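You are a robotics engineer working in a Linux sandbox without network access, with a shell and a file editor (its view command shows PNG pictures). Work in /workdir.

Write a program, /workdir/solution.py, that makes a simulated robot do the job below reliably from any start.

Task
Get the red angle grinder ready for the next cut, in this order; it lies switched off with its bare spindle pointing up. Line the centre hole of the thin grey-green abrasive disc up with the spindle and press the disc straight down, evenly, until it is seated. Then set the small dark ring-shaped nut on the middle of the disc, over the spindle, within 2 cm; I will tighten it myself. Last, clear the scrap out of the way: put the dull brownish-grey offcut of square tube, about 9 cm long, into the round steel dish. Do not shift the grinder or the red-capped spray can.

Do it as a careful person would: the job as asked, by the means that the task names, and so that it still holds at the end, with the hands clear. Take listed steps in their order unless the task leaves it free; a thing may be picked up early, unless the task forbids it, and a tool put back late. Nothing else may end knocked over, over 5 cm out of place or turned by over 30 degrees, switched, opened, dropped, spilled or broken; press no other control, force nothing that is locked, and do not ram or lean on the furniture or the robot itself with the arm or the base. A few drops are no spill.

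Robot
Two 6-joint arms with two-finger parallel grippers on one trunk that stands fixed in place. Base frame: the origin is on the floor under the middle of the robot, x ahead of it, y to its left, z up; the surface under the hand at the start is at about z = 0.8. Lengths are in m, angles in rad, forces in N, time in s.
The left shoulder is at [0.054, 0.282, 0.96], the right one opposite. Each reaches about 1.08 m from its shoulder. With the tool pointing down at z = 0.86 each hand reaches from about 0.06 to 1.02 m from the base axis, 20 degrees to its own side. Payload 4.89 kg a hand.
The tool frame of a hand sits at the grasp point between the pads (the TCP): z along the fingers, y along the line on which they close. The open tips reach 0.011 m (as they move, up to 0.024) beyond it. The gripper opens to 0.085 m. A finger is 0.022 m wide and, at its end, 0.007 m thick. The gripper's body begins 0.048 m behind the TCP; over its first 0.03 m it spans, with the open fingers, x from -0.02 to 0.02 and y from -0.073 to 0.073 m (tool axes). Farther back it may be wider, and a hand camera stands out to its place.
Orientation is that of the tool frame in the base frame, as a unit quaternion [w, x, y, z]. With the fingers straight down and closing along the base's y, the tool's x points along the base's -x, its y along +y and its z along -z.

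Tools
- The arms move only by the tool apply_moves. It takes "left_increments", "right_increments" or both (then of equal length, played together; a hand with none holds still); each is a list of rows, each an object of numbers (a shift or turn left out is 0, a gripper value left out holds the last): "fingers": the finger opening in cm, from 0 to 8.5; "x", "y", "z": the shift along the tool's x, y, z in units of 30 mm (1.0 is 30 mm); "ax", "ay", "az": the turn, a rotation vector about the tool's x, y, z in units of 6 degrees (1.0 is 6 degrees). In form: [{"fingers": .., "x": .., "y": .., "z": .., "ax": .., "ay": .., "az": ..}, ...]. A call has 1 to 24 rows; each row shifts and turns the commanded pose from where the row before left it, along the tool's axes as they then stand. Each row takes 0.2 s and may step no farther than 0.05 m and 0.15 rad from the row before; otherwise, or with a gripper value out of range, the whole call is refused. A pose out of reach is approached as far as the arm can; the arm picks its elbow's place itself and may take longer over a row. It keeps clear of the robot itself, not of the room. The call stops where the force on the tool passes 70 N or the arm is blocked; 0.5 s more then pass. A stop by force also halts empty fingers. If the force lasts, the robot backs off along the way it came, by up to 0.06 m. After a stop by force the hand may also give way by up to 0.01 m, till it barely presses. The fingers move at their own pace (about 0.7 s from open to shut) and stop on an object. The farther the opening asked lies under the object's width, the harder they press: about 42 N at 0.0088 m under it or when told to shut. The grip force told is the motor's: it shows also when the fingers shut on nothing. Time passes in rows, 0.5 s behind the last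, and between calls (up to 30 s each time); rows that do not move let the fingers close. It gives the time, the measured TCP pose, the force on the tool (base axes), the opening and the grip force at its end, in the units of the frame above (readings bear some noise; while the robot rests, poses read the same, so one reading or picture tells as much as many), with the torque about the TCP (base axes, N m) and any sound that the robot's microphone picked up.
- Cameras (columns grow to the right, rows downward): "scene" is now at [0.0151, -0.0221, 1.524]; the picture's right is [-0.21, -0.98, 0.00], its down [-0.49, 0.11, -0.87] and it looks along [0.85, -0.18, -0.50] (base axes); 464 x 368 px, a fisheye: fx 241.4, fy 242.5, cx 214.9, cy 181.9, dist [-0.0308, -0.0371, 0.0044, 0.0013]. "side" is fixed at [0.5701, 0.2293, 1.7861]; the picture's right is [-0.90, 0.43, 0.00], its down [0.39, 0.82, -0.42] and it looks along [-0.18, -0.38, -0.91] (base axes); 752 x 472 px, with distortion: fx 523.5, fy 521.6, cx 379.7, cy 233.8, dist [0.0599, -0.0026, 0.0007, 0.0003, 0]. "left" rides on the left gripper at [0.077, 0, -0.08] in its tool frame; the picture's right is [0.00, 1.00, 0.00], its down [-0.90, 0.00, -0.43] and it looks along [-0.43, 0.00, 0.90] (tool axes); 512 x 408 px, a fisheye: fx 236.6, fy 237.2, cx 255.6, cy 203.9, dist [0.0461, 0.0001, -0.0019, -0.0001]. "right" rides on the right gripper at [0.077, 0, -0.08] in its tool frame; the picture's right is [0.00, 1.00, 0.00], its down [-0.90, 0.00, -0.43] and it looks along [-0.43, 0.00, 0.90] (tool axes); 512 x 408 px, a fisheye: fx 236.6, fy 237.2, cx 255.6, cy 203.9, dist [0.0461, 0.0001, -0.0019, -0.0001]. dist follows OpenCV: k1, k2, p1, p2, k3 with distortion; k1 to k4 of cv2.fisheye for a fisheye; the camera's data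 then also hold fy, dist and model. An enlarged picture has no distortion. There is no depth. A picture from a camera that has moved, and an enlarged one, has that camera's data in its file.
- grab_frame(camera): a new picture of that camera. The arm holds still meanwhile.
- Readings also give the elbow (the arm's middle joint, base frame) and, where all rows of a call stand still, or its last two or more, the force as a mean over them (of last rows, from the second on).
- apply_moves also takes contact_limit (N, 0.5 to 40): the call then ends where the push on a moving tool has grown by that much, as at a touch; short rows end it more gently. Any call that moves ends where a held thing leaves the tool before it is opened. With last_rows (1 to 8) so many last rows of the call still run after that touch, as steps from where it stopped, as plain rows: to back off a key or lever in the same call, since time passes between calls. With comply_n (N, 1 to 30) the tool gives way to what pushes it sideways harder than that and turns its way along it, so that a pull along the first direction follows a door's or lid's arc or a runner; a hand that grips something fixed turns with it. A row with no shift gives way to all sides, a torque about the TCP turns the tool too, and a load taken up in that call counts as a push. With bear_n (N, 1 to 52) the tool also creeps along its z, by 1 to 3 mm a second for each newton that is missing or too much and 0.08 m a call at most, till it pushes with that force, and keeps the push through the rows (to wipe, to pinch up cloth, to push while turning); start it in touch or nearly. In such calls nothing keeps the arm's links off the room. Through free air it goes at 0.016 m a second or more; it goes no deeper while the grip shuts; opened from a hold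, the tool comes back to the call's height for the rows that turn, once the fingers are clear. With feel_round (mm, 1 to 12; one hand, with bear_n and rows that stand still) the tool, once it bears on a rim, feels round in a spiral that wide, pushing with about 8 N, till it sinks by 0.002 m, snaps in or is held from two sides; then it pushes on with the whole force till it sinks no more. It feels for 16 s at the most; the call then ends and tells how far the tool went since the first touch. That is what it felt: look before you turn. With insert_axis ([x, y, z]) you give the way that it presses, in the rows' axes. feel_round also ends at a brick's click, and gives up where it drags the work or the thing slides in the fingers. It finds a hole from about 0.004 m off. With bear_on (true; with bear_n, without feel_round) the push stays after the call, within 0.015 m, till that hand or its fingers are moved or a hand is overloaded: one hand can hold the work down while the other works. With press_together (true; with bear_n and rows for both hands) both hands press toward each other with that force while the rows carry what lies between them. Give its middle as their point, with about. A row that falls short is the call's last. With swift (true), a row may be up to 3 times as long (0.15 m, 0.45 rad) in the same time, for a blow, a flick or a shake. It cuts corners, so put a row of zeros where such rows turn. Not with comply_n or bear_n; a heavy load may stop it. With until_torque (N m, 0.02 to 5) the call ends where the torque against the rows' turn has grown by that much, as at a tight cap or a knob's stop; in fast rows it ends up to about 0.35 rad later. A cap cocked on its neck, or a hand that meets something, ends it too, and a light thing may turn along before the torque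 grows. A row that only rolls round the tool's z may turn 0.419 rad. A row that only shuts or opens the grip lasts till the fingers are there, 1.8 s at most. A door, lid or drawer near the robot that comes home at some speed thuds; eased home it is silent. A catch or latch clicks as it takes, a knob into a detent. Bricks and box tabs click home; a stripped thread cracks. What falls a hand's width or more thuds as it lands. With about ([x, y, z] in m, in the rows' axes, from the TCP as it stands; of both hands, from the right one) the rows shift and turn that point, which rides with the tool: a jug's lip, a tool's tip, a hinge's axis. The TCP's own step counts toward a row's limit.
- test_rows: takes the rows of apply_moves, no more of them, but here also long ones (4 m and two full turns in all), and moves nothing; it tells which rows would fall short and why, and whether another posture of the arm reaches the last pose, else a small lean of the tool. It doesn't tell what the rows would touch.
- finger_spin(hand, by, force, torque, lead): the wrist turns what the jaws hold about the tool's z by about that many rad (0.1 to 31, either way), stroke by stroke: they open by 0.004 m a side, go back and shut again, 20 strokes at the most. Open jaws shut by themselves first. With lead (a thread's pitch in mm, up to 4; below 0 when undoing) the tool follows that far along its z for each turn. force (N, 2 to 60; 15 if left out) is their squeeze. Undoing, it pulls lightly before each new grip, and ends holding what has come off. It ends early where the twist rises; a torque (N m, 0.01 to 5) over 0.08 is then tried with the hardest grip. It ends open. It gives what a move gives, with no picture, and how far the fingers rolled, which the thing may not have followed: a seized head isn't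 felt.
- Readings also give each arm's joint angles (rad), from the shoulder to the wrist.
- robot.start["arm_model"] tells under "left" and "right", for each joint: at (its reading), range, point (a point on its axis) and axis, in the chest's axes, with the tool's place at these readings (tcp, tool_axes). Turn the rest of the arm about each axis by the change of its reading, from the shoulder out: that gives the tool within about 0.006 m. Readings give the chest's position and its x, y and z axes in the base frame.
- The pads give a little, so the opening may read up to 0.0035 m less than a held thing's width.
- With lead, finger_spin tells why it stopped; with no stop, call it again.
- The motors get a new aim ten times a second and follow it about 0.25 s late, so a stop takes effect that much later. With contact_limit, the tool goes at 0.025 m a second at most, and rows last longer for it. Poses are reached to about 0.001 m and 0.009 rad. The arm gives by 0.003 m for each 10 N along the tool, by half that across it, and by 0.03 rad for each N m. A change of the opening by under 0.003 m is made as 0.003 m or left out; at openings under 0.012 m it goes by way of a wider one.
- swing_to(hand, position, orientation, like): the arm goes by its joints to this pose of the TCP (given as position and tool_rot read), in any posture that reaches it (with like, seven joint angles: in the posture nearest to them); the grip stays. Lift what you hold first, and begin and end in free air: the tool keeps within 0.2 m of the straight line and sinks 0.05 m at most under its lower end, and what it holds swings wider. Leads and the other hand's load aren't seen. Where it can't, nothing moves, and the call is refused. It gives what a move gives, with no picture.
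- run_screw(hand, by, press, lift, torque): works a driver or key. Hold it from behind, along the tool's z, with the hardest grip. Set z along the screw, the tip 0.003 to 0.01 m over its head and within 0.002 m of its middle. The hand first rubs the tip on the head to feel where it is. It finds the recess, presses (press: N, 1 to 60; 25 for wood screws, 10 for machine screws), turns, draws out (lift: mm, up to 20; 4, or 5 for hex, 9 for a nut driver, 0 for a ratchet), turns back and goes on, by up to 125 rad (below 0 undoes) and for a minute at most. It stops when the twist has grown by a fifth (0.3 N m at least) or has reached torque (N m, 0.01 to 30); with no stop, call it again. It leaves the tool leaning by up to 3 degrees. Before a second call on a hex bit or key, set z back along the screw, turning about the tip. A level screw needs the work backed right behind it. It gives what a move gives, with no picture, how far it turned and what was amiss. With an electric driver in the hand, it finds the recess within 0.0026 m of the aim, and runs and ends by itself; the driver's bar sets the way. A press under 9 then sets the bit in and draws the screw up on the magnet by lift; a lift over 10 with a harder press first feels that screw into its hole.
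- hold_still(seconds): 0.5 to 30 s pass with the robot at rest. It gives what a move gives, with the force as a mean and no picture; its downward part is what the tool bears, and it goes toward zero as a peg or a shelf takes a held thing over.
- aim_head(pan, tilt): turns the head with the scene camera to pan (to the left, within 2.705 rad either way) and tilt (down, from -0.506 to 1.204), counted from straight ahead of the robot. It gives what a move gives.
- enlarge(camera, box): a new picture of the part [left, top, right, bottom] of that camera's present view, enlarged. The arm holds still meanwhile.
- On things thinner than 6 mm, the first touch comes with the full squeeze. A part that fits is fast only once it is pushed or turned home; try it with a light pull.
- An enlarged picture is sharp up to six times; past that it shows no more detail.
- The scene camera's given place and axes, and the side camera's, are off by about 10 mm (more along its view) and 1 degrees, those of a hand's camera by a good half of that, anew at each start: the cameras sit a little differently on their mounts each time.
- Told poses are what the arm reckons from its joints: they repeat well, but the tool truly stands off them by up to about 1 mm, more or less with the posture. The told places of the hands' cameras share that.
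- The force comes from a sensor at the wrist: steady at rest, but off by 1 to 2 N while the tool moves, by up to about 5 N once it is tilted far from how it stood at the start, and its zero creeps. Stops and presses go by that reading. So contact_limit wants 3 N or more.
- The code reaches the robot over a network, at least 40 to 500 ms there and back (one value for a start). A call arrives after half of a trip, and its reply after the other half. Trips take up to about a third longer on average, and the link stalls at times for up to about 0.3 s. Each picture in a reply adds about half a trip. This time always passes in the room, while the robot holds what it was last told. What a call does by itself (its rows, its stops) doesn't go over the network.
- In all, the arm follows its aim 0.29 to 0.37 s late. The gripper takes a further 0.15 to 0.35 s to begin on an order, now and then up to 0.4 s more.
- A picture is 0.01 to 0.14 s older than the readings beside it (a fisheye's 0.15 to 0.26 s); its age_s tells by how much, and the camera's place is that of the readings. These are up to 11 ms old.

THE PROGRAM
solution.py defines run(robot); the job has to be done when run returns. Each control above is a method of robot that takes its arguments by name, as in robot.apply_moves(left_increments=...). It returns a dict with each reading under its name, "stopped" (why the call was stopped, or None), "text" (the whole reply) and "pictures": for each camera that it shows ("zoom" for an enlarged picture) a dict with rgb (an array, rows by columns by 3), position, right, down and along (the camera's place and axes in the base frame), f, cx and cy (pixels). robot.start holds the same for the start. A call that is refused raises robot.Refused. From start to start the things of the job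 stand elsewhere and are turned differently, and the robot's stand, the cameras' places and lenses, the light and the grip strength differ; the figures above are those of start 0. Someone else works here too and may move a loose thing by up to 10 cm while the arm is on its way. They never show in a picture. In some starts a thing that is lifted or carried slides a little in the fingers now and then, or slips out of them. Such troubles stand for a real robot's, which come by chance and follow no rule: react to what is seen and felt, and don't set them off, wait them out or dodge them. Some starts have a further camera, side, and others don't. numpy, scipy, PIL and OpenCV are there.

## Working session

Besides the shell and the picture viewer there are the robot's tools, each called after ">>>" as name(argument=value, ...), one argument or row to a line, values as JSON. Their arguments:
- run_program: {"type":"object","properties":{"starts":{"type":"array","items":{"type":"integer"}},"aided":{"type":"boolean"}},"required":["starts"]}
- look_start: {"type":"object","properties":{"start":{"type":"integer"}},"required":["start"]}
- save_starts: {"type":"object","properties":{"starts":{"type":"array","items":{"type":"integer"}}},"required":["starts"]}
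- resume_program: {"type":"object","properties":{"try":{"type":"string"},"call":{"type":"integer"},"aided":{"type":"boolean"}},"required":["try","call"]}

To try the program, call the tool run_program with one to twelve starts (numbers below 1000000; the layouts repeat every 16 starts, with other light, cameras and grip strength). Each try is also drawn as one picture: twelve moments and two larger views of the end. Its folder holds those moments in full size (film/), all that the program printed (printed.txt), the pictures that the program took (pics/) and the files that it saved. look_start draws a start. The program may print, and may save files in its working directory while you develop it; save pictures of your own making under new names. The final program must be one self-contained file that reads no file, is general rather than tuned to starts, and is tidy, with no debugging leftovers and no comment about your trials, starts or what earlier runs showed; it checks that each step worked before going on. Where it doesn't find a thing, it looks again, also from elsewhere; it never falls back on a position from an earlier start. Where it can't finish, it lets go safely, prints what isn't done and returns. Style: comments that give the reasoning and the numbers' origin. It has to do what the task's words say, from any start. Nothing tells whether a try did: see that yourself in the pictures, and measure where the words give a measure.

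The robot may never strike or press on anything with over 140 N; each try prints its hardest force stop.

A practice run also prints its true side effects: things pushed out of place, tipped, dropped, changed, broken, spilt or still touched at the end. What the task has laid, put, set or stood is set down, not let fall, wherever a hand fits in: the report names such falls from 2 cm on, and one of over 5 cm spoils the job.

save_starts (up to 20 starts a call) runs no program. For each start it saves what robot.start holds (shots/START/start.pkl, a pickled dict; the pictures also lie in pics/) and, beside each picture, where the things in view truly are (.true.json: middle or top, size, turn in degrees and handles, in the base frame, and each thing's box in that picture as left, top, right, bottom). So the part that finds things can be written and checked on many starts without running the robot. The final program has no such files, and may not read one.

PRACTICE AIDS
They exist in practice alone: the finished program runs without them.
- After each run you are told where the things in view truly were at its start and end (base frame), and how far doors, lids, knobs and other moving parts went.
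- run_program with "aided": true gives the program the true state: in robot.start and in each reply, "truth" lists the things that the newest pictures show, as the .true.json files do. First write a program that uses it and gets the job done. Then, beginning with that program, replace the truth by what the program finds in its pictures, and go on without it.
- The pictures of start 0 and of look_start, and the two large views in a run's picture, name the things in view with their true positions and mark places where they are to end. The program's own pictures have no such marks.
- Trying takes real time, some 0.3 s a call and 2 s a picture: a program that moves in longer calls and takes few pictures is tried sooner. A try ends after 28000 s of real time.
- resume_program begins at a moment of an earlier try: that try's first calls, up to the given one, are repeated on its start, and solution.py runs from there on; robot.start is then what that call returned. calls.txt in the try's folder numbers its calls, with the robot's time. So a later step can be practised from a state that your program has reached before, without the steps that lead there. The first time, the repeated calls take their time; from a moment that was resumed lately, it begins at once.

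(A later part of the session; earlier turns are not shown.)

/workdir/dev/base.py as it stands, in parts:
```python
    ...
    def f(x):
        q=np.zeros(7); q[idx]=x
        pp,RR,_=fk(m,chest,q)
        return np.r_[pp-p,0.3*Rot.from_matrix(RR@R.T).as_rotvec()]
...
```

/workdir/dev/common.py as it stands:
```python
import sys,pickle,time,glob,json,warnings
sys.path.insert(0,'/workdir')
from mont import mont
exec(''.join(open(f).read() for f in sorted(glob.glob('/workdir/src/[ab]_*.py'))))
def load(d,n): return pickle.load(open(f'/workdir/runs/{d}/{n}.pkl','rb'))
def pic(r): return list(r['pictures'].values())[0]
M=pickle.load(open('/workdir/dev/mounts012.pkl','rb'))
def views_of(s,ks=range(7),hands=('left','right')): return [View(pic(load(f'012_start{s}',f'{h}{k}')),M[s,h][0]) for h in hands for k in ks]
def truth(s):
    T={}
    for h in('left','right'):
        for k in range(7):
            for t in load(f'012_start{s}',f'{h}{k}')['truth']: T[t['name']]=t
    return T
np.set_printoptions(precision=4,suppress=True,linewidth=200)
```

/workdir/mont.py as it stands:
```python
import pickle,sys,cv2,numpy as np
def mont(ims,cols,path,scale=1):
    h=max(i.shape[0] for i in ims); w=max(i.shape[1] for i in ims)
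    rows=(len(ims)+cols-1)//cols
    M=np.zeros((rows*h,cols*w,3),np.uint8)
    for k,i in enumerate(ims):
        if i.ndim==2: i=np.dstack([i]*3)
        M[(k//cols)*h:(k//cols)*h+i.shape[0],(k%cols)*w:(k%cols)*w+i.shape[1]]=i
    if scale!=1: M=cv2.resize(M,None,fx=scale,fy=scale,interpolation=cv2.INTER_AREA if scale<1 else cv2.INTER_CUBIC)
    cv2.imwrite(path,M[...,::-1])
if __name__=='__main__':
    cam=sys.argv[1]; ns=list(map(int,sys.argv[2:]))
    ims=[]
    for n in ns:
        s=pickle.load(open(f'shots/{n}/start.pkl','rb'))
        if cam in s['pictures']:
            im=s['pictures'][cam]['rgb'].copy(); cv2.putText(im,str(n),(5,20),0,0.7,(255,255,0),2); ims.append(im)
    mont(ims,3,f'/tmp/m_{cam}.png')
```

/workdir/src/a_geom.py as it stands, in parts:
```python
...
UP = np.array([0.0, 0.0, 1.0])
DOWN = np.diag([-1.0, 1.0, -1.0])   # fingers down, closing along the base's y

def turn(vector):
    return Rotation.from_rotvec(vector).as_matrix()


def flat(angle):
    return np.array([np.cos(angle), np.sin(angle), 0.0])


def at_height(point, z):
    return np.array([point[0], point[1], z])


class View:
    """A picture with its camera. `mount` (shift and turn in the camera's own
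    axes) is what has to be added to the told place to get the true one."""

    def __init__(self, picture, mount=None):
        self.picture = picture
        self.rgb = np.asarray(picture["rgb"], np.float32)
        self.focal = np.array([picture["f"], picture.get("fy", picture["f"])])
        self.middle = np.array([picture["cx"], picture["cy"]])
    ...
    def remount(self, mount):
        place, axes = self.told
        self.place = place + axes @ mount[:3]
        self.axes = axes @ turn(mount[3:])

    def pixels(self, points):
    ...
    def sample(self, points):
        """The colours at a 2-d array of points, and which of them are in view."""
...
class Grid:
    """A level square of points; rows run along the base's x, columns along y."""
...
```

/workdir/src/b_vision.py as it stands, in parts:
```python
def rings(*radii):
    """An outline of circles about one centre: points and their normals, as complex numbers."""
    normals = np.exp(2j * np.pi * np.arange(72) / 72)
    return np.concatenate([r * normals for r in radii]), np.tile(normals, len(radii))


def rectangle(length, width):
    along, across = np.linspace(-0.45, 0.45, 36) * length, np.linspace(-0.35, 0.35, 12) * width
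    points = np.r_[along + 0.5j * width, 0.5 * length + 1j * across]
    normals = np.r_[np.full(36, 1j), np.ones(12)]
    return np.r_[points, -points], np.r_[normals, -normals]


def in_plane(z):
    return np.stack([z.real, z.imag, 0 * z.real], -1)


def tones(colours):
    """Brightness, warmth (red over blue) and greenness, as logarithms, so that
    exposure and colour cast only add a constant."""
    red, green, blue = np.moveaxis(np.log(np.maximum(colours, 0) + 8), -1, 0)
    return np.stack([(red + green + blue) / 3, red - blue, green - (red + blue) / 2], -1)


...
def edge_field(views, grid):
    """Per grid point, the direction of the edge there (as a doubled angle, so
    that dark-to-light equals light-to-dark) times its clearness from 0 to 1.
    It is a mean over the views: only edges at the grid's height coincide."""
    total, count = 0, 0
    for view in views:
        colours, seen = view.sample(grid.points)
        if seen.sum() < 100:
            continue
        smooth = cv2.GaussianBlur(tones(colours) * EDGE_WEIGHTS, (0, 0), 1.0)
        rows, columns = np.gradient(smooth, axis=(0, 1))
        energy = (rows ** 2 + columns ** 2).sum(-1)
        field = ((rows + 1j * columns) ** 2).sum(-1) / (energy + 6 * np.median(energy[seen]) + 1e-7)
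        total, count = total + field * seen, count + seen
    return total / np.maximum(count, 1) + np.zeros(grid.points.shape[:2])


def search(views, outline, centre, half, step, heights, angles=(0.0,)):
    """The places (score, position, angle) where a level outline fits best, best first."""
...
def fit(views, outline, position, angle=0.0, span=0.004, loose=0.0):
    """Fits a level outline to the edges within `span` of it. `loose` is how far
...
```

View /tmp/v.png

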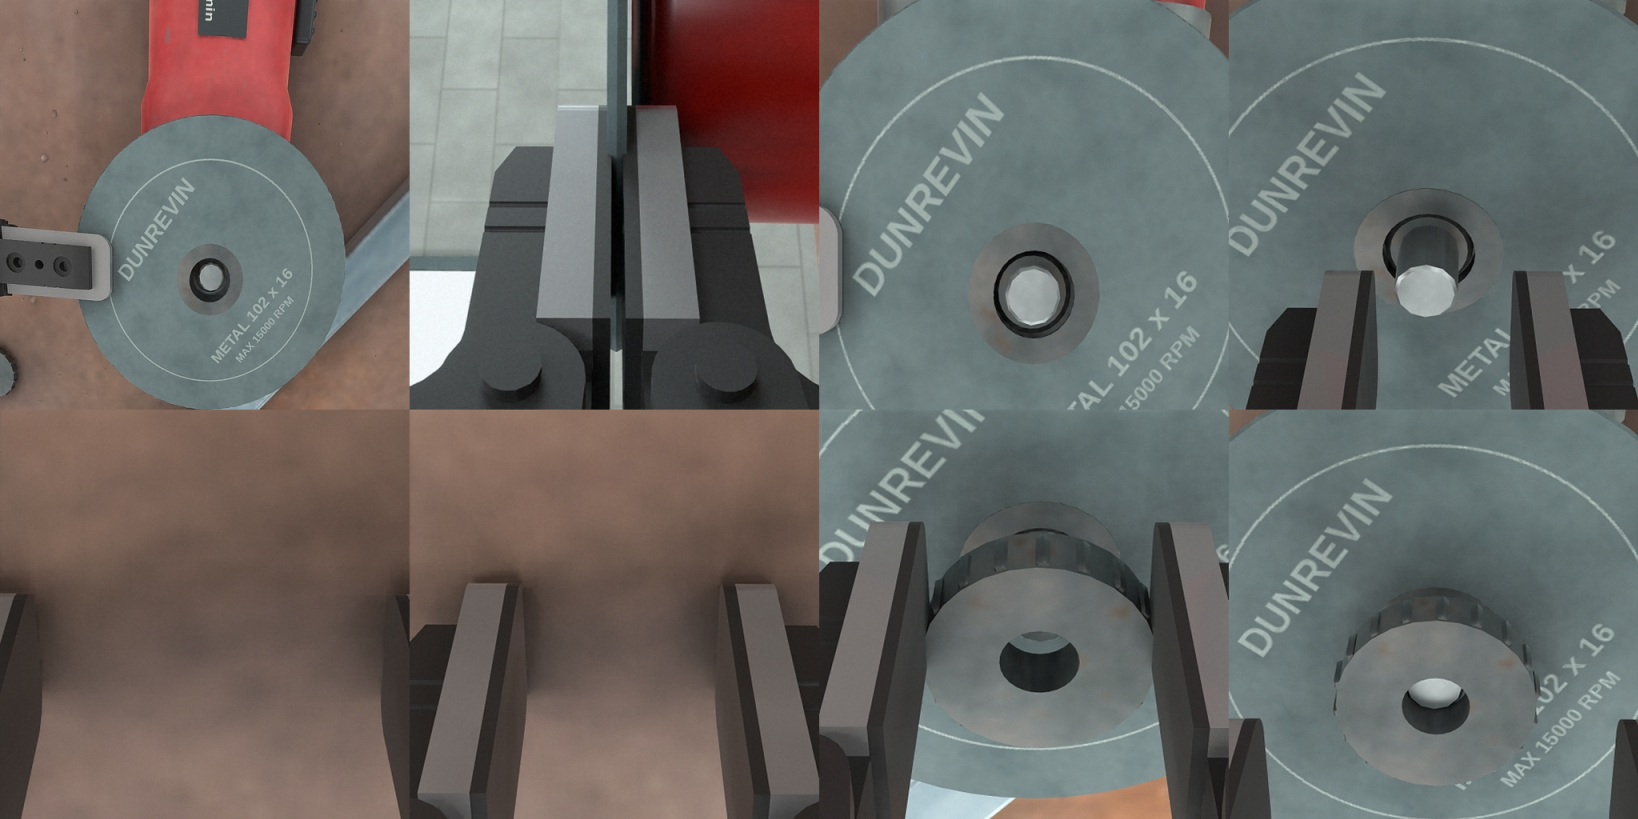

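View /workdir/runs/011_start0/film/05_145s.png

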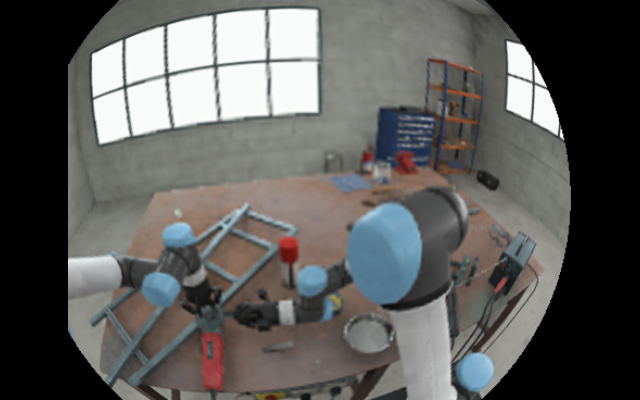

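```bash
cd /workdir/dev; python3 - <<'E'
from common import *
for n in ('left0','left0z'):
    print({k:v for k,v in pic(load('012_start0',n)).items() if k!='rgb'})
r=load('011_start0','c3'); print({k:v for k,v in pic(r).items() if k!='rgb'}); print(r.keys()); print(r['state']['text'])
s=pickle.load(open('/workdir/shots/0/start.pkl','rb'))
print(s.keys()); print(s['arm_model']['right']['range'])
E
ls /workdir/runs/011_start0/pics | head -5; cat /workdir/runs/011_start0/pics/*001*json | head -c 900; echo; tail -5 /workdir/runs/011_start0/calls.txt | cut -c1-200; grep -h -o "heard[^']*" /workdir/runs/*/printed.txt | sort | uniq -c;  grep -h "snap" /workdir/runs/004*/printed.txt | cut -c1-400; cat /workdir/dev/e4.py
```

```text
{'position': array([0.4429, 0.1898, 1.3006]), 'right': array([0.0005, 1.    , 0.0006]), 'down': array([ 0.9018, -0.0006,  0.432 ]), 'along': array([ 0.432 ,  0.0003, -0.9018]), 'f': 236.6, 'cx': 255.6, 'cy': 203.9, 'fy': 237.2, 'dist': array([ 0.0461,  0.0001, -0.0019, -0.0001]), 'model': 'fisheye', 'age_s': 0.207}
{'position': array([0.4429, 0.1899, 1.3006]), 'right': array([0.0004, 1.    , 0.0005]), 'down': array([ 0.9019, -0.0006,  0.4319]), 'along': array([ 0.4319,  0.0003, -0.9019]), 'f': 264.2, 'cx': 254.9, 'cy': 365.3, 'age_s': 0.18}
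{'position': array([0.5563, 0.0243, 0.8884]), 'right': array([ 0.0017, -0.0032, -1.    ]), 'down': array([-0.9356, -0.3533, -0.0005]), 'along': array([-0.3533,  0.9355, -0.0035]), 'f': 1311.1, 'cx': 276.8, 'cy': 203.4, 'age_s': 0.202}
dict_keys(['stopped', 'text', '5.54 times; it has an f, cx and cy of its own', 'truth', 'pictures', 'state'])
t: 161.3
left_position: [0.4924, 0.1759, 0.9084]
left_tool_rot: [-0.003, 0.939, -0.343, 0.002]
left_contact_force: [-0.2, 0.6, 0.1]
left_torque: [-0.09, -0.03, 0.0]
left_opening: 0.0409
left_grasp_force: 0.0
left_joint angles: [0.243, 0.143, 0.0, 2.058, 2.204, 1.576, 2.684]
left_elbow: [0.1173, 0.3989, 1.3807]
right_position: [0.4863, 0.1096, 0.8889]
right_tool_rot: [-0.705, 0.708, -0.03, 0.03]
right_contact_force: [5.1, 1.5, 2.4]
right_torque: [-0.02, 0.03, 0.69]
right_opening: 0.0
right_grasp_force: 33.7
right_joint angles: [0.346, 0.623, 0.0, 1.883, 0.929, -0.429, 1.564]
right_elbow: [0.2911, -0.3292, 1.3049]
left joints allow a turn about the tool's z of: [5.585, -0.349]
chest position: [-0.0001, 0.0001, 0.9599]
chest axes: [[1.0, 0.0, 0.0], [0.0, 1.0, 0.0], [0.0, 0.0, 1.0]]
head pan, tilt: [-0.215, 0.525]
dict_keys(['stopped', 'text', 't', 'left_position', 'left_tool_rot', 'left_contact_force', 'left_torque', 'left_opening', 'left_grasp_force', 'left_joint angles', 'left_elbow', 'right_position', 'right_tool_rot', 'right_contact_force', 'right_torque', 'right_opening', 'right_grasp_force', 'right_joint angles', 'right_elbow', 'chest position', 'chest axes', 'head pan, tilt', 'pictures', 'arm_model'])
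[[-2.96706, 2.96706], [-1.65806, 1.95477], [0.0, 0.0], [0.03491, 2.86234], [-1.15192, 4.76475], [-2.96706, 2.96706], [-3.05433, 3.05433]]
138_right.json
138_right.png
139_zoom.json
139_zoom.png
141_right.json

171 208.2 s apply_moves
172 209.6 s apply_moves
173 213.1 s apply_moves
174 213.2 s grab_frame
175 213.3 s enlarge
      2 heard: pop
      3 heard: snap
go [0.492 0.175 0.89 ] left [0.4921, 0.1756, 0.9023] [0.0, 0.0, 1.0, 0.003] F [-0.4, -0.2, 1.5] T [0.0, 0.06, 0.01] op 0.0195 0.4 q [0.244, 0.154, 0.0, 2.061, 2.215, 1.576, 0.244] stopped in row 14 (left hand): the force on the tool changed by as much as was asked; the commanded pose now lies on the row's line, as far along as the tool got 68.3 ['heard: snap', "stopped in row 14 (left hand): the f
def tr(b,r,names=('spare abrasive disc','grinder spindle','knurled flange nut')):
    T=b.truth(r)
    for n in names:
        if n in T: print('   TRUE',{k:v for k,v in T[n].items() if k in('name','centre','tilt','yaw','foot_top_z','axis')})
def run(robot):
    b=B(robot); sp=np.array([0.492,0.1748,0.875]); n=np.array([0.55,0.04,0.804])
    b.last=robot.hold_still(seconds=0.5)
    b.raw('left',[{'z':-0.5}]*4)
    b.go('left',sp+[0,0,0.1],DOWN)
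    pr,Rr=b.pose('right')
    b.go('right',pr+[-0.05,-0.17,0.12],level(np.radians(60),-1))
    b.go('left',n+[0,0,0.15],DOWN,fingers=4.6)
    b.go('left',n+[0,0,0.08],DOWN,fingers=4.6)
    z=robot.grab_frame(camera='left'); tr(b,z); n=np.array(b.truth(z)['knurled flange nut']['centre'])
    b.go('left',n+[0,0,0.04],DOWN,fingers=4.6)
    z=robot.grab_frame(camera='left'); tr(b,z); n=np.array(b.truth(z)['knurled flange nut']['centre'])
    b.go('left',n+[0,0,0.04],DOWN,fingers=4.6)
    b.go('left',[n[0],n[1],0.8243],DOWN,step=0.004)
    b.zoom('left',n,45,'n0')
    b.raw('left',[{'fingers':2.6}])
    z=b.zoom('left',n,45,'n1');tr(b,z)
    b.go('left',[n[0],n[1],0.93],DOWN,step=0.02)
    b.go('left',[sp[0],sp[1],0.93],DOWN,step=0.02)
    b.go('right',pr+[0,0,0.02],Rr)
    b.go('right',pr+[0,0,0.008],Rr)
    b.go('left',[sp[0],sp[1],0.917],DOWN,step=0.004)
    z=b.zoom('left',sp+[0,0,0.02],45,'n2');tr(b,z)
    b.zoom('right',sp+[0,0,0.015],40,'n2s')
    b.go('left',[sp[0],sp[1],0.899],DOWN,step=0.001,contact_limit=3)
    z=b.zoom('left',sp+[0,0,0.02],45,'n3');tr(b,z)
    b.zoom('right',sp+[0,0,0.015],40,'n3s')
    if b.pose('left')[0][2]>0.906: b.raw('left',[{}]*3,bear_n=6,feel_round=3)
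    z=b.zoom('left',sp+[0,0,0.02],45,'n4');tr(b,z)
    b.zoom('right',sp+[0,0,0.015],40,'n4s')
    b.raw('left',[{'fingers':4.4}])
    b.raw('left',[{'z':-0.3}]*4)
    z=b.zoom('left',sp+[0,0,0.0],45,'n5');tr(b,z)
    b.zoom('right',sp+[0,0,0.015],40,'n5s')cat: '/workdir/runs/011_start0/pics/*001*json': No such file or directory
```

```bash
cd /workdir; cat > src/b2_cal.py <<'E'


def texture(view, grid):
    """The view's picture of the grid's plane with the shading taken out, and its usable part."""
    colours, seen = view.sample(grid.points)
    grey = tones(colours)[..., 0]
    grey = cv2.GaussianBlur(grey, (0, 0), 1.0) - cv2.GaussianBlur(grey, (0, 0), 6)
    grey /= np.sqrt(cv2.GaussianBlur(grey * grey, (0, 0), 8) + 1e-4)
    return np.uint8(np.clip(128 + 45 * grey, 0, 255)), cv2.erode(np.uint8(seen), np.ones((21, 21)))


def tracks(views, centre):
    """Spots on the bench that three or more views show: per spot and view, where
    its ray meets the plane through `centre` (nan where it is not seen)."""
    grid = Grid(centre, 0.33, 0.0015)
    textures, patch, found = [texture(view, grid) for view in views], (21, 21), []
    for first, mask in textures:
        spots = cv2.goodFeaturesToTrack(first, 150, 0.05, 14, mask=mask, blockSize=9)
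        if spots is None:
            continue
        places = np.full((len(spots), len(views), 3), np.nan)
        for k, (second, usable) in enumerate(textures):
            there, forth, _ = cv2.calcOpticalFlowPyrLK(first, second, spots, None, winSize=patch, maxLevel=2)
            home, back, _ = cv2.calcOpticalFlowPyrLK(second, first, there, None, winSize=patch, maxLevel=2)
            columns, rows = np.clip(np.round(there[:, 0]).astype(int), 0, len(first) - 1).T
            returned = np.linalg.norm(home - spots, axis=-1)[:, 0] < 0.5
            for i in np.flatnonzero(forth[:, 0] & back[:, 0] & usable[rows, columns] & returned):
                patches = (cv2.getRectSubPix(image, patch, tuple(map(float, at[i, 0])))
                           for image, at in ((first, spots), (second, there)))
                if cv2.matchTemplate(*patches, cv2.TM_CCOEFF_NORMED)[0, 0] > 0.6:
                    places[i, k] = grid.at(there[i, 0, 1], there[i, 0, 0])
        found.append(places[np.isfinite(places[..., 0]).sum(1) >= 3])
    return np.concatenate(found)


def calibrate(views, centre):
    """Finds how one hand's camera truly sits (it is told only to about 6 mm and
    0.01 rad): the mount at which the rays to each spot meet. Gives the mount
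    and the height of the bench, the level that most spots share."""
    mount = np.zeros(6)
    for _ in range(2):
        places = tracks(views, centre)
        if len(places) < 40:
            raise Trouble("the bench shows too little to calibrate a hand's camera")
        shown = np.isfinite(places[..., 0])
        rays = np.stack([(np.nan_to_num(places[:, k]) - view.place) @ view.axes for k, view in enumerate(views)], 1)
        rays /= np.linalg.norm(rays, axis=-1, keepdims=True)

        def meet(mount):
            for view in views:
                view.remount(mount)
            aims = np.stack([rays[:, k] @ view.axes.T for k, view in enumerate(views)], 1)
            eyes = np.array([view.place for view in views])
            across = (np.eye(3) - aims[..., None] * aims[..., None, :]) * shown[..., None, None]
            spots = np.linalg.solve(across.sum(1), np.einsum("nkij,kj->ni", across, eyes)[..., None])[..., 0]
            to = spots[:, None] - eyes
            return spots, np.cross(to / np.linalg.norm(to, axis=-1, keepdims=True), aims) * shown[..., None]

        # False matches are weighed down by degrees, to a miss of a quarter pixel (0.001 rad).
        weights = np.ones(len(places))
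        for allowed in (0.008, 0.004, 0.002, 0.001, 0.001):
            mount = least_squares(lambda m: np.r_[(meet(m)[1] * weights[:, None, None])[shown].ravel() / 0.001,
                                                  m[:3] / 0.006, m[3:] / 0.01],
                                  mount, x_scale=0.001, max_nfev=3).x
            spots, misses = meet(mount)
            weights = 1 / (1 + (misses ** 2).sum((1, 2)) / (2 * shown.sum(1) - 3) / allowed ** 2)
        heights = spots[weights > 0.5, 2]
        alike = np.abs(heights[:, None] - heights) < 0.002
        centre = at_height(centre, np.median(heights[alike[alike.sum(1).argmax()]]))
    return mount, centre[2]
E
python3 - <<'E'
import re
s=open('/workdir/src/a_geom.py').read()
s=s.replace('''def turn(vector):''','''class Trouble(Exception):
    """A step can't be done."""


def turn(vector):''')
s=s.replace('''class View:''','''def apart(a, b):
    """The distance between two points as seen from above."""
    return np.hypot(a[0] - b[0], a[1] - b[1])


def down(yaw):
    return turn(yaw * UP) @ DOWN


def level(heading, dip=0.0):
    """Fingers pointing along `heading`, `dip` below the level, one above the other."""
    along = np.cos(dip) * flat(heading) - np.sin(dip) * UP
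    across = flat(heading - np.pi / 2)
    return np.stack([across, np.cross(along, across), along], 1)


class View:''')
open('/workdir/src/a_geom.py','w').write(s)
E
cd dev; python3 - <<'E'
from common import *
import base
print(level(0.6)-base.level(0.6,-1))
for s in (0,4):
  for h,sg in (('left',1),('right',-1)):
    V=[View(pic(load(f'012_start{s}',f'{h}{k}'))) for k in range(7)]
    t=time.time(); print(calibrate(V,np.array([0.5,sg*0.19,0.8])),M[s,h],time.time()-t)
E
```

```text
[[0. 0. 0.]
 [0. 0. 0.]
 [0. 0. 0.]]Traceback (most recent call last):
  File "<stdin>", line 7, in <module>
NameError: name 'calibrate' is not defined
```

```bash
cd /workdir; mv src/b2_cal.py src/c_cal.py; sed -i 's/\[ab\]_/[abcd]_/' dev/common.py; cd dev; python3 - <<'E'
from common import *
for s in (0,4):
  for h,sg in (('left',1),('right',-1)):
    V=[View(pic(load(f'012_start{s}',f'{h}{k}'))) for k in range(7)]
    t=time.time(); print(calibrate(V,np.array([0.5,sg*0.19,0.8])),M[s,h],time.time()-t)
E
cat t_map.py
```

```text
(array([ 0.0004, -0.0067, -0.0099, -0.    , -0.0039, -0.0013]), np.float64(0.8008791663164441)) (array([ 0.0004, -0.0068, -0.0101, -0.0002, -0.004 , -0.0012]), np.float64(0.8006705727852276)) 4.795755386352539
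(array([-0.0001,  0.0015,  0.0082, -0.0069,  0.0009, -0.0047]), np.float64(0.7993897192084897)) (array([-0.0001,  0.0015,  0.0082, -0.0067,  0.0009, -0.0046]), np.float64(0.7995449508760515)) 4.523063659667969
(array([-0.0026, -0.0013,  0.0052, -0.0024, -0.0009, -0.0005]), np.float64(0.8005099519466989)) (array([-0.0025, -0.0013,  0.0051, -0.0023, -0.0012, -0.0006]), np.float64(0.8002947866878846)) 4.074559926986694
(array([ 0.0017,  0.0056, -0.0064,  0.0066,  0.0041,  0.0063]), np.float64(0.7998491477604417)) (array([ 0.0018,  0.0055, -0.0065,  0.0065,  0.0036,  0.0063]), np.float64(0.7997555256436799)) 3.3276634216308594
from t_cal import *
import warnings; warnings.simplefilter('ignore')
M=pickle.load(open('/workdir/dev/mounts012.pkl','rb'))
def views_of(s): return [View(pic(load(f'012_start{s}',f'{h}{k}')),M[s,h][0]) for h in('left','right') for k in range(7)]
def fused(views,grid):
    st=[]
    for v in views:
        col,seen=v.sample(grid.points); uv=v.pixels(grid.points); d=(uv-v.middle)/v.focal
        seen&=(d[...,1]<0.1)&(np.linalg.norm(d,axis=-1)<1.0)
        L=np.log(col.clip(0)+8); L-=np.median(L[seen],0); L[~seen]=np.nan
        st.append(L)
    return np.nan_to_num(np.nanmedian(st,0))
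if __name__=='__main__':
    ims=[]
    for s in (0,4,5,7):
        V=views_of(s)
        F=fused(V,Grid([0.5,-0.05,0.815],0.36,0.0015))
        ims.append(np.clip(np.exp(F)*[150,125,112],0,255).astype(np.uint8))
    for s in (0,4,5,7):
        V=views_of(s)
        F=fused(V,Grid([0.5,-0.05,0.815],0.36,0.0015))
        ims.append(np.clip(160+300*(F[...,0]-F[...,2]),0,255).astype(np.uint8))
    mont(ims,4,'/tmp/v.png')
```

```bash
cd /workdir; cat >> src/b_vision.py <<'E'


def against_bench(views, points, bench):
    """Per view, the tones at a 2-d array of points less the bench's own (the
    median of what the view shows round `bench`); nan where they are out of view."""
    around, result = Grid(bench, 0.25, 0.01).points, []
    for view in views:
        colours, seen = view.sample(around)
        usual = np.median(tones(colours[seen]), 0) if seen.any() else np.nan
        colours, seen = view.sample(points)
        result.append(np.where(seen[..., None], tones(colours) - usual, np.nan))
    return np.ma.masked_invalid(result)
E
cd dev; python3 - <<'E'
from common import *
for s in range(8):
    V=views_of(s,(0,3,4,5,6)); T=truth(s); C=np.array([0.52,0,0.8])
    def pr(name,tn,z,pts,off=0):
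        p=at_height(T[tn]['centre'],z)+in_plane(np.array(pts)+off)[None]
        t=against_bench(V,p,C)
        return '%s %s'%(name,np.round(np.ma.median(t.reshape(-1,3),0).filled(),2))
    print(s,pr('nut','knurled flange nut',0.8075,rings(0.011)[0]),pr('disc','spare abrasive disc',1.001,rings(0.045)[0]),pr('dish','steel parts dish',0.805,rings(0.03)[0]),
      pr('off','dull tube offcut',0.82,rectangle(0.04,0.01)[0]*1j),pr('red','angle grinder',0.86,rings(0.02)[0],-0.03),pr('sp','grinder spindle',0.8887,rings(0.002)[0]),pr('fl','grinder spindle',0.876,rings(0.013)[0]))
E
```

```text
0 nut [-0.09 -0.3   0.06] disc [ 0.09 -0.41  0.09] dish [ 0.2  -0.23  0.04] off [ 0.19 -0.21  0.02] red [-0.11  0.51 -0.37] sp [ 0.45 -0.29  0.06] fl [-0.17 -0.3   0.06]
1 nut [-0.07 -0.31  0.06] disc [ 0.08 -0.41  0.09] dish [ 0.2  -0.23  0.04] off [ 0.2  -0.21  0.02] red [-0.1   0.49 -0.36] sp [ 0.6  -0.28  0.05] fl [-0.11 -0.3   0.06]
2 nut [-0.08 -0.28  0.06] disc [ 0.08 -0.4   0.1 ] dish [ 0.29 -0.2   0.04] off [ 0.19 -0.18  0.02] red [-0.09  0.51 -0.36] sp [ 0.64 -0.24  0.05] fl [-0.1  -0.26  0.06]
3 nut [-0.09 -0.29  0.06] disc [ 0.09 -0.39  0.09] dish [ 0.22 -0.22  0.04] off [ 0.2  -0.2   0.02] red [-0.13  0.5  -0.37] sp [ 0.38 -0.28  0.05] fl [-0.15 -0.29  0.06]
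4 nut [-0.08 -0.3   0.06] disc [ 0.08 -0.39  0.09] dish [ 0.16 -0.23  0.04] off [ 0.18 -0.21  0.02] red [-0.14  0.5  -0.37] sp [ 0.4  -0.3   0.05] fl [-0.19 -0.31  0.06]
5 nut [-0.07 -0.26  0.06] disc [ 0.09 -0.38  0.09] dish [ 0.3  -0.18  0.03] off [ 0.18 -0.17  0.02] red [-0.11  0.52 -0.36] sp [ 0.58 -0.21  0.05] fl [-0.1  -0.25  0.06]
6 nut [-0.08 -0.29  0.06] disc [ 0.11 -0.4   0.09] dish [ 0.22 -0.22  0.04] off [ 0.2  -0.2   0.02] red [-0.11  0.5  -0.37] sp [ 0.37 -0.28  0.05] fl [-0.14 -0.29  0.06]
7 nut [-0.1  -0.3   0.06] disc [ 0.08 -0.4   0.09] dish [ 0.15 -0.23  0.04] off [ 0.19 -0.21  0.02] red [-0.12  0.5  -0.37] sp [ 0.42 -0.31  0.05] fl [-0.18 -0.31  0.06]
```

```bash
cd /workdir/dev; python3 - <<'E'
from common import *
ims=[]
for n in ('n2s','n5s'):
    r=load('007_start0',n+'_f'); v=View(pic(r)); im=cv2.resize(pic(r)['rgb'],None,fx=2,fy=2,interpolation=cv2.INTER_CUBIC)
    p=np.array(r['state']['left_position']); print(p,r['state']['left_tool_rot'])
    for x in np.arange(-0.12,0.121,0.02):
        for z in np.arange(-0.24,0.01,0.02):
            u=v.pixels(p+DOWN@[x,0,z])*2+0.5
            cv2.circle(im,(int(u[0]),int(u[1])),3 if abs(x)<1e-6 or abs(z+0.1)<1e-6 else 1,(255,255,0),-1)
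    ims.append(np.rot90(im,-1))
mont(ims[:1],1,'/tmp/v.png')
E
```

```text
[0.4821 0.1757 0.9158] [0.002, 0.0, 1.0, 0.003]
[0.4774 0.1742 0.9468] [0.006, 0.0, 1.0, 0.006]
```

View /tmp/v.png

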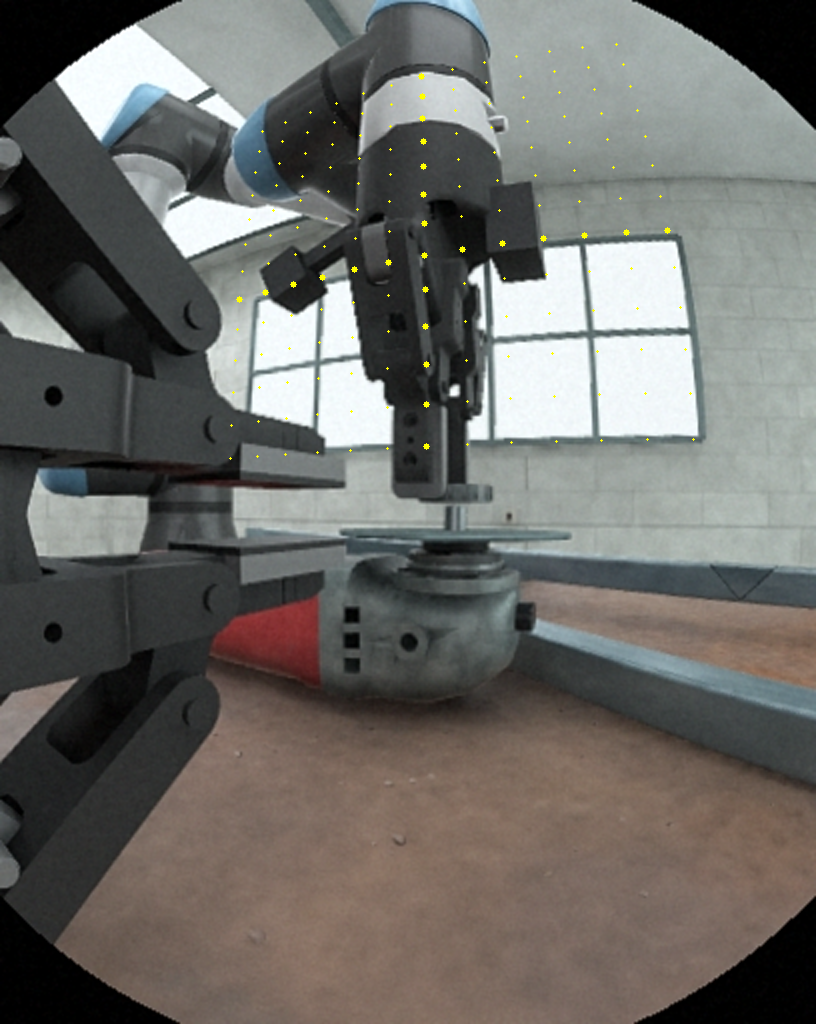

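```bash
cd /workdir; sed -i 's|return total / np.maximum(count, 1) + np.zeros(grid.points.shape\[:2\])|return total / (count + 0.3) + np.zeros(grid.points.shape[:2])|; s|)\])\[:8\]|)])[:30]|' src/b_vision.py; grep -n "count + 0.3\|:30" src/b_vision.py
cat > src/d_things.py <<'E'


class Thing:
    """How a thing looks from above: the outline of its top, the heights over the
    bench at which that may lie, and the tones of `face` against the rusty bench."""

    def __init__(self, name, outline, heights, step, face, tone, angles=(0.0,)):
        self.name, self.outline, self.heights, self.step = name, outline, np.array(heights), step
        self.face, self.tone, self.angles = face[0], np.array(tone), angles

    def find(self, views, centre, half):
        """Its position and angle within `half` of `centre` (a point of the bench), or None."""
        places = search(views, self.outline, centre, half, self.step, centre[2] + self.heights, self.angles)
        for score, position, angle in places:
            face = position + in_plane(self.face * np.exp(1j * angle))[None]
            tone = np.ma.median(against_bench(views, face, centre).reshape(-1, 3), 0).filled(np.inf)
            # Brightness depends on gloss and shade, so it gets far more room than hue.
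            if score > 0.33 and (np.abs(tone - self.tone) < [0.45, 0.12, 0.05]).all():
                return fit(views, self.outline, position, angle, 2.5 * self.step, np.ptp(self.heights) / 4)[:2]
        return None


# Sizes as the hand cameras measure them; the disc's are printed on it (102 x 16).
DISC_RADIUS, DISC_THICK = 0.051, 0.0024
NUT_WIDTH, NUT_THICK, PITCH = 0.032, 0.0075, 0.0015   # an M10 thread
SPINDLE_OVER_DISC = 0.0107
OFFCUT_WIDTH, OFFCUT_HEIGHT = 0.022, 0.020
DISH_RADIUS, DISH_HEIGHT = 0.075, 0.042
CAN_RADIUS = 0.033

DISC = Thing("disc", rings(DISC_RADIUS), np.arange(0, 0.26, 0.006), 0.003, rings(0.045), (0.09, -0.40, 0.09))
HUB = rings(0.008, 0.0135)   # the hole and the metal ring round it
SPINDLE = Thing("spindle", rings(0.005), np.arange(0.07, 0.11, 0.005), 0.0015, rings(0.002), (0.55, -0.28, 0.05))
NUT = Thing("nut", rings(0.0156, 0.0052), [NUT_THICK], 0.0015, rings(0.011), (-0.08, -0.29, 0.06))
# One end is mitred, so the offcut's top is shorter than its 9 cm.
OFFCUT = Thing("offcut", rectangle(0.07, 0.021), [OFFCUT_HEIGHT], 0.0015, rectangle(0.04, 0.01),
               (0.19, -0.20, 0.02), np.radians(np.arange(0, 180, 6)))
DISH = Thing("dish", rings(DISH_RADIUS - 0.001), [DISH_HEIGHT], 0.002, rings(0.04), (0.25, -0.22, 0.04))


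class Spindle:
    """The grinder's spindle is too small to be told from all else on the bench,
    so it is sought only beyond the two ends of the long red body."""
    name = "grinder's spindle"

    @staticmethod
    def find(views, centre, half):
        grid = Grid(centre + 0.05 * UP, half, 0.004)
        tone = np.ma.median(against_bench(views, grid.points, centre), 0).filled(0)
        count, labels = cv2.connectedComponents(np.uint8((tone[..., 1] > 0.25) & (tone[..., 2] < -0.2)))
        for body in sorted((grid.points[labels == k] for k in range(1, count)), key=len, reverse=True)[:2]:
            middle = body.mean(0)
            axis = np.linalg.svd(body - middle, full_matrices=False)[2][0]
            along = (body - middle) @ axis
            if np.ptp(along) < 0.1:
                continue
            for end in (along.max() + 0.06, along.min() - 0.06):
                found = SPINDLE.find(views, at_height(middle + end * axis, centre[2]), 0.045)
                if found:
                    to_body = middle - found[0]
                    return found[0], np.arctan2(to_body[1], to_body[0])
        return None


def clutter(views, centre, half):
    """Columns (x, y, top, radius) where nearly all views show something other than
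    the bench. Their heights are unknown; 4 cm covers the tubes and hand tools."""
    grid = Grid(centre + 0.01 * UP, half, 0.005)
    odd = (np.abs(against_bench(views, grid.points, centre)[..., 1]) > 0.17).mean(0).filled(0) > 0.7
    return np.array([[x, y, centre[2] + 0.04, 0.003] for x, y, _ in grid.points[odd]]).reshape(-1, 4)


def crowding(position, axes, opening, columns):
    """How badly a hand at this pose crowds the columns: 0 with 15 mm of room all round."""
    pad = opening / 2 + 0.003
    balls = np.array([[0, side * y, z, radius] for side in (-1, 1) for y, z, radius in
                      ((pad, 0.014, 0.011), (pad, -0.008, 0.012), (0.04, -0.035, 0.02), (0.053, -0.065, 0.021))]
                     + [[0.082, 0, -0.10, 0.026], [-0.045, 0, -0.105, 0.03]]   # the camera, and a box opposite
                     + [[0, 0, z, 0.042] for z in np.arange(-0.10, -0.3, -0.03)])
    centres = position + balls[:, :3] @ axes.T
    aside = np.linalg.norm(centres[:, None, :2] - columns[:, :2], axis=-1) - columns[:, 3]
    above = centres[:, None, 2] - columns[:, 2]
    room = np.hypot(np.maximum(aside, 0), np.maximum(above, 0)) - balls[:, 3:]
    return (np.maximum(1 - room / 0.015, 0) ** 2 * (columns[:, 3] / 0.003) ** 2).sum()
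E
cd dev; python3 - <<'E'
from common import *
for s in range(8):
    V=views_of(s,(0,1,3,4,5)); T=truth(s); C=np.array([0.52,0,0.8])
    out=[]
    for th,tn in ((DISC,'spare abrasive disc'),(Spindle,'grinder spindle'),(NUT,'knurled flange nut'),(OFFCUT,'dull tube offcut'),(DISH,'steel parts dish')):
        t=time.time(); f=th.find(V,C,0.4)
        out.append('%s %s %.0f %.1fs'%(th.name[:4],np.round(1000*(f[0]-T[tn]['centre']),1),np.degrees(f[1]),time.time()-t) if f else th.name+' NONE')
    print(s,' | '.join(out))
E
```

```text
45:    return total / (count + 0.3) + np.zeros(grid.points.shape[:2])
66:    peaks = sorted(peaks, key=lambda cell: -best[0][tuple(cell)])[:30]
0 disc [ 2.5  1.3 -3.3] -10 12.1s | grin [ 1.1  1.3 13.7] 179 0.3s | nut [0.7 0.2 3.5] -4 0.9s | offc [  0.9 -10.6  10. ] 90 2.2s | dish [ 0.7  1.6 21. ] -8 0.8s
1 disc [-1.   0.9 -0.3] -6 13.2s | grin [-0.1  0.7 13.7] 178 0.3s | nut [-0.7  0.2  3.5] 6 0.9s | offc [-0.2 -9.1 10. ] 90 2.0s | dish [ 0.4  0.8 21. ] -7 0.6s
2 disc NONE | grin [-0.1  0.9 12.7] 178 0.3s | nut [-0.8 -0.4  3.5] -6 0.8s | offc [ -0.7 -11.8  10. ] 90 1.9s | dish [-0.3 -0.3 21. ] -8 0.7s
3 disc NONE | grin [-0.1  0.3 13.7] 179 0.5s | nut [-1.2 -0.7  3.5] -0 1.3s | offc [-0.9 -8.7 10. ] 90 3.1s | dish [-1.1  0.  21. ] -6 1.0s
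4 disc [-1.2  1.1  0.7] -1 13.6s | grin [ 0.5  0.7 14.8] -180 0.3s | nut [-0.2  0.5  3.5] -1 0.8s | offc [ 0.5 -7.7 10. ] 90 2.0s | dish [ 0.4  1.4 21. ] -6 0.6s
5 disc NONE | grin [ 0.8 -0.1 13.2] 178 0.3s | nut [0.6 0.1 3.5] 7 0.9s | offc [  0.5 -11.1  10. ] 90 1.9s | dish [ 0.7  1.4 21. ] -6 0.6s
6 disc NONE | grin [-0.6  1.  13.1] 178 0.3s | nut [-1.9 -0.2  3.5] 1 1.0s | offc [ -1.3 -10.9  10. ] 90 2.5s | dish [-1.6  0.8 21. ] -6 0.6s
7 disc [-0.6 -0.   0.2] -3 9.3s | grin [ 0.   1.2 14.6] 180 0.3s | nut [-0.5 -0.   3.5] 5 0.9s | offc [  0.3 -10.8  10. ] 90 1.9s | dish [ 0.3  0.7 21. ] 7 0.6s
```

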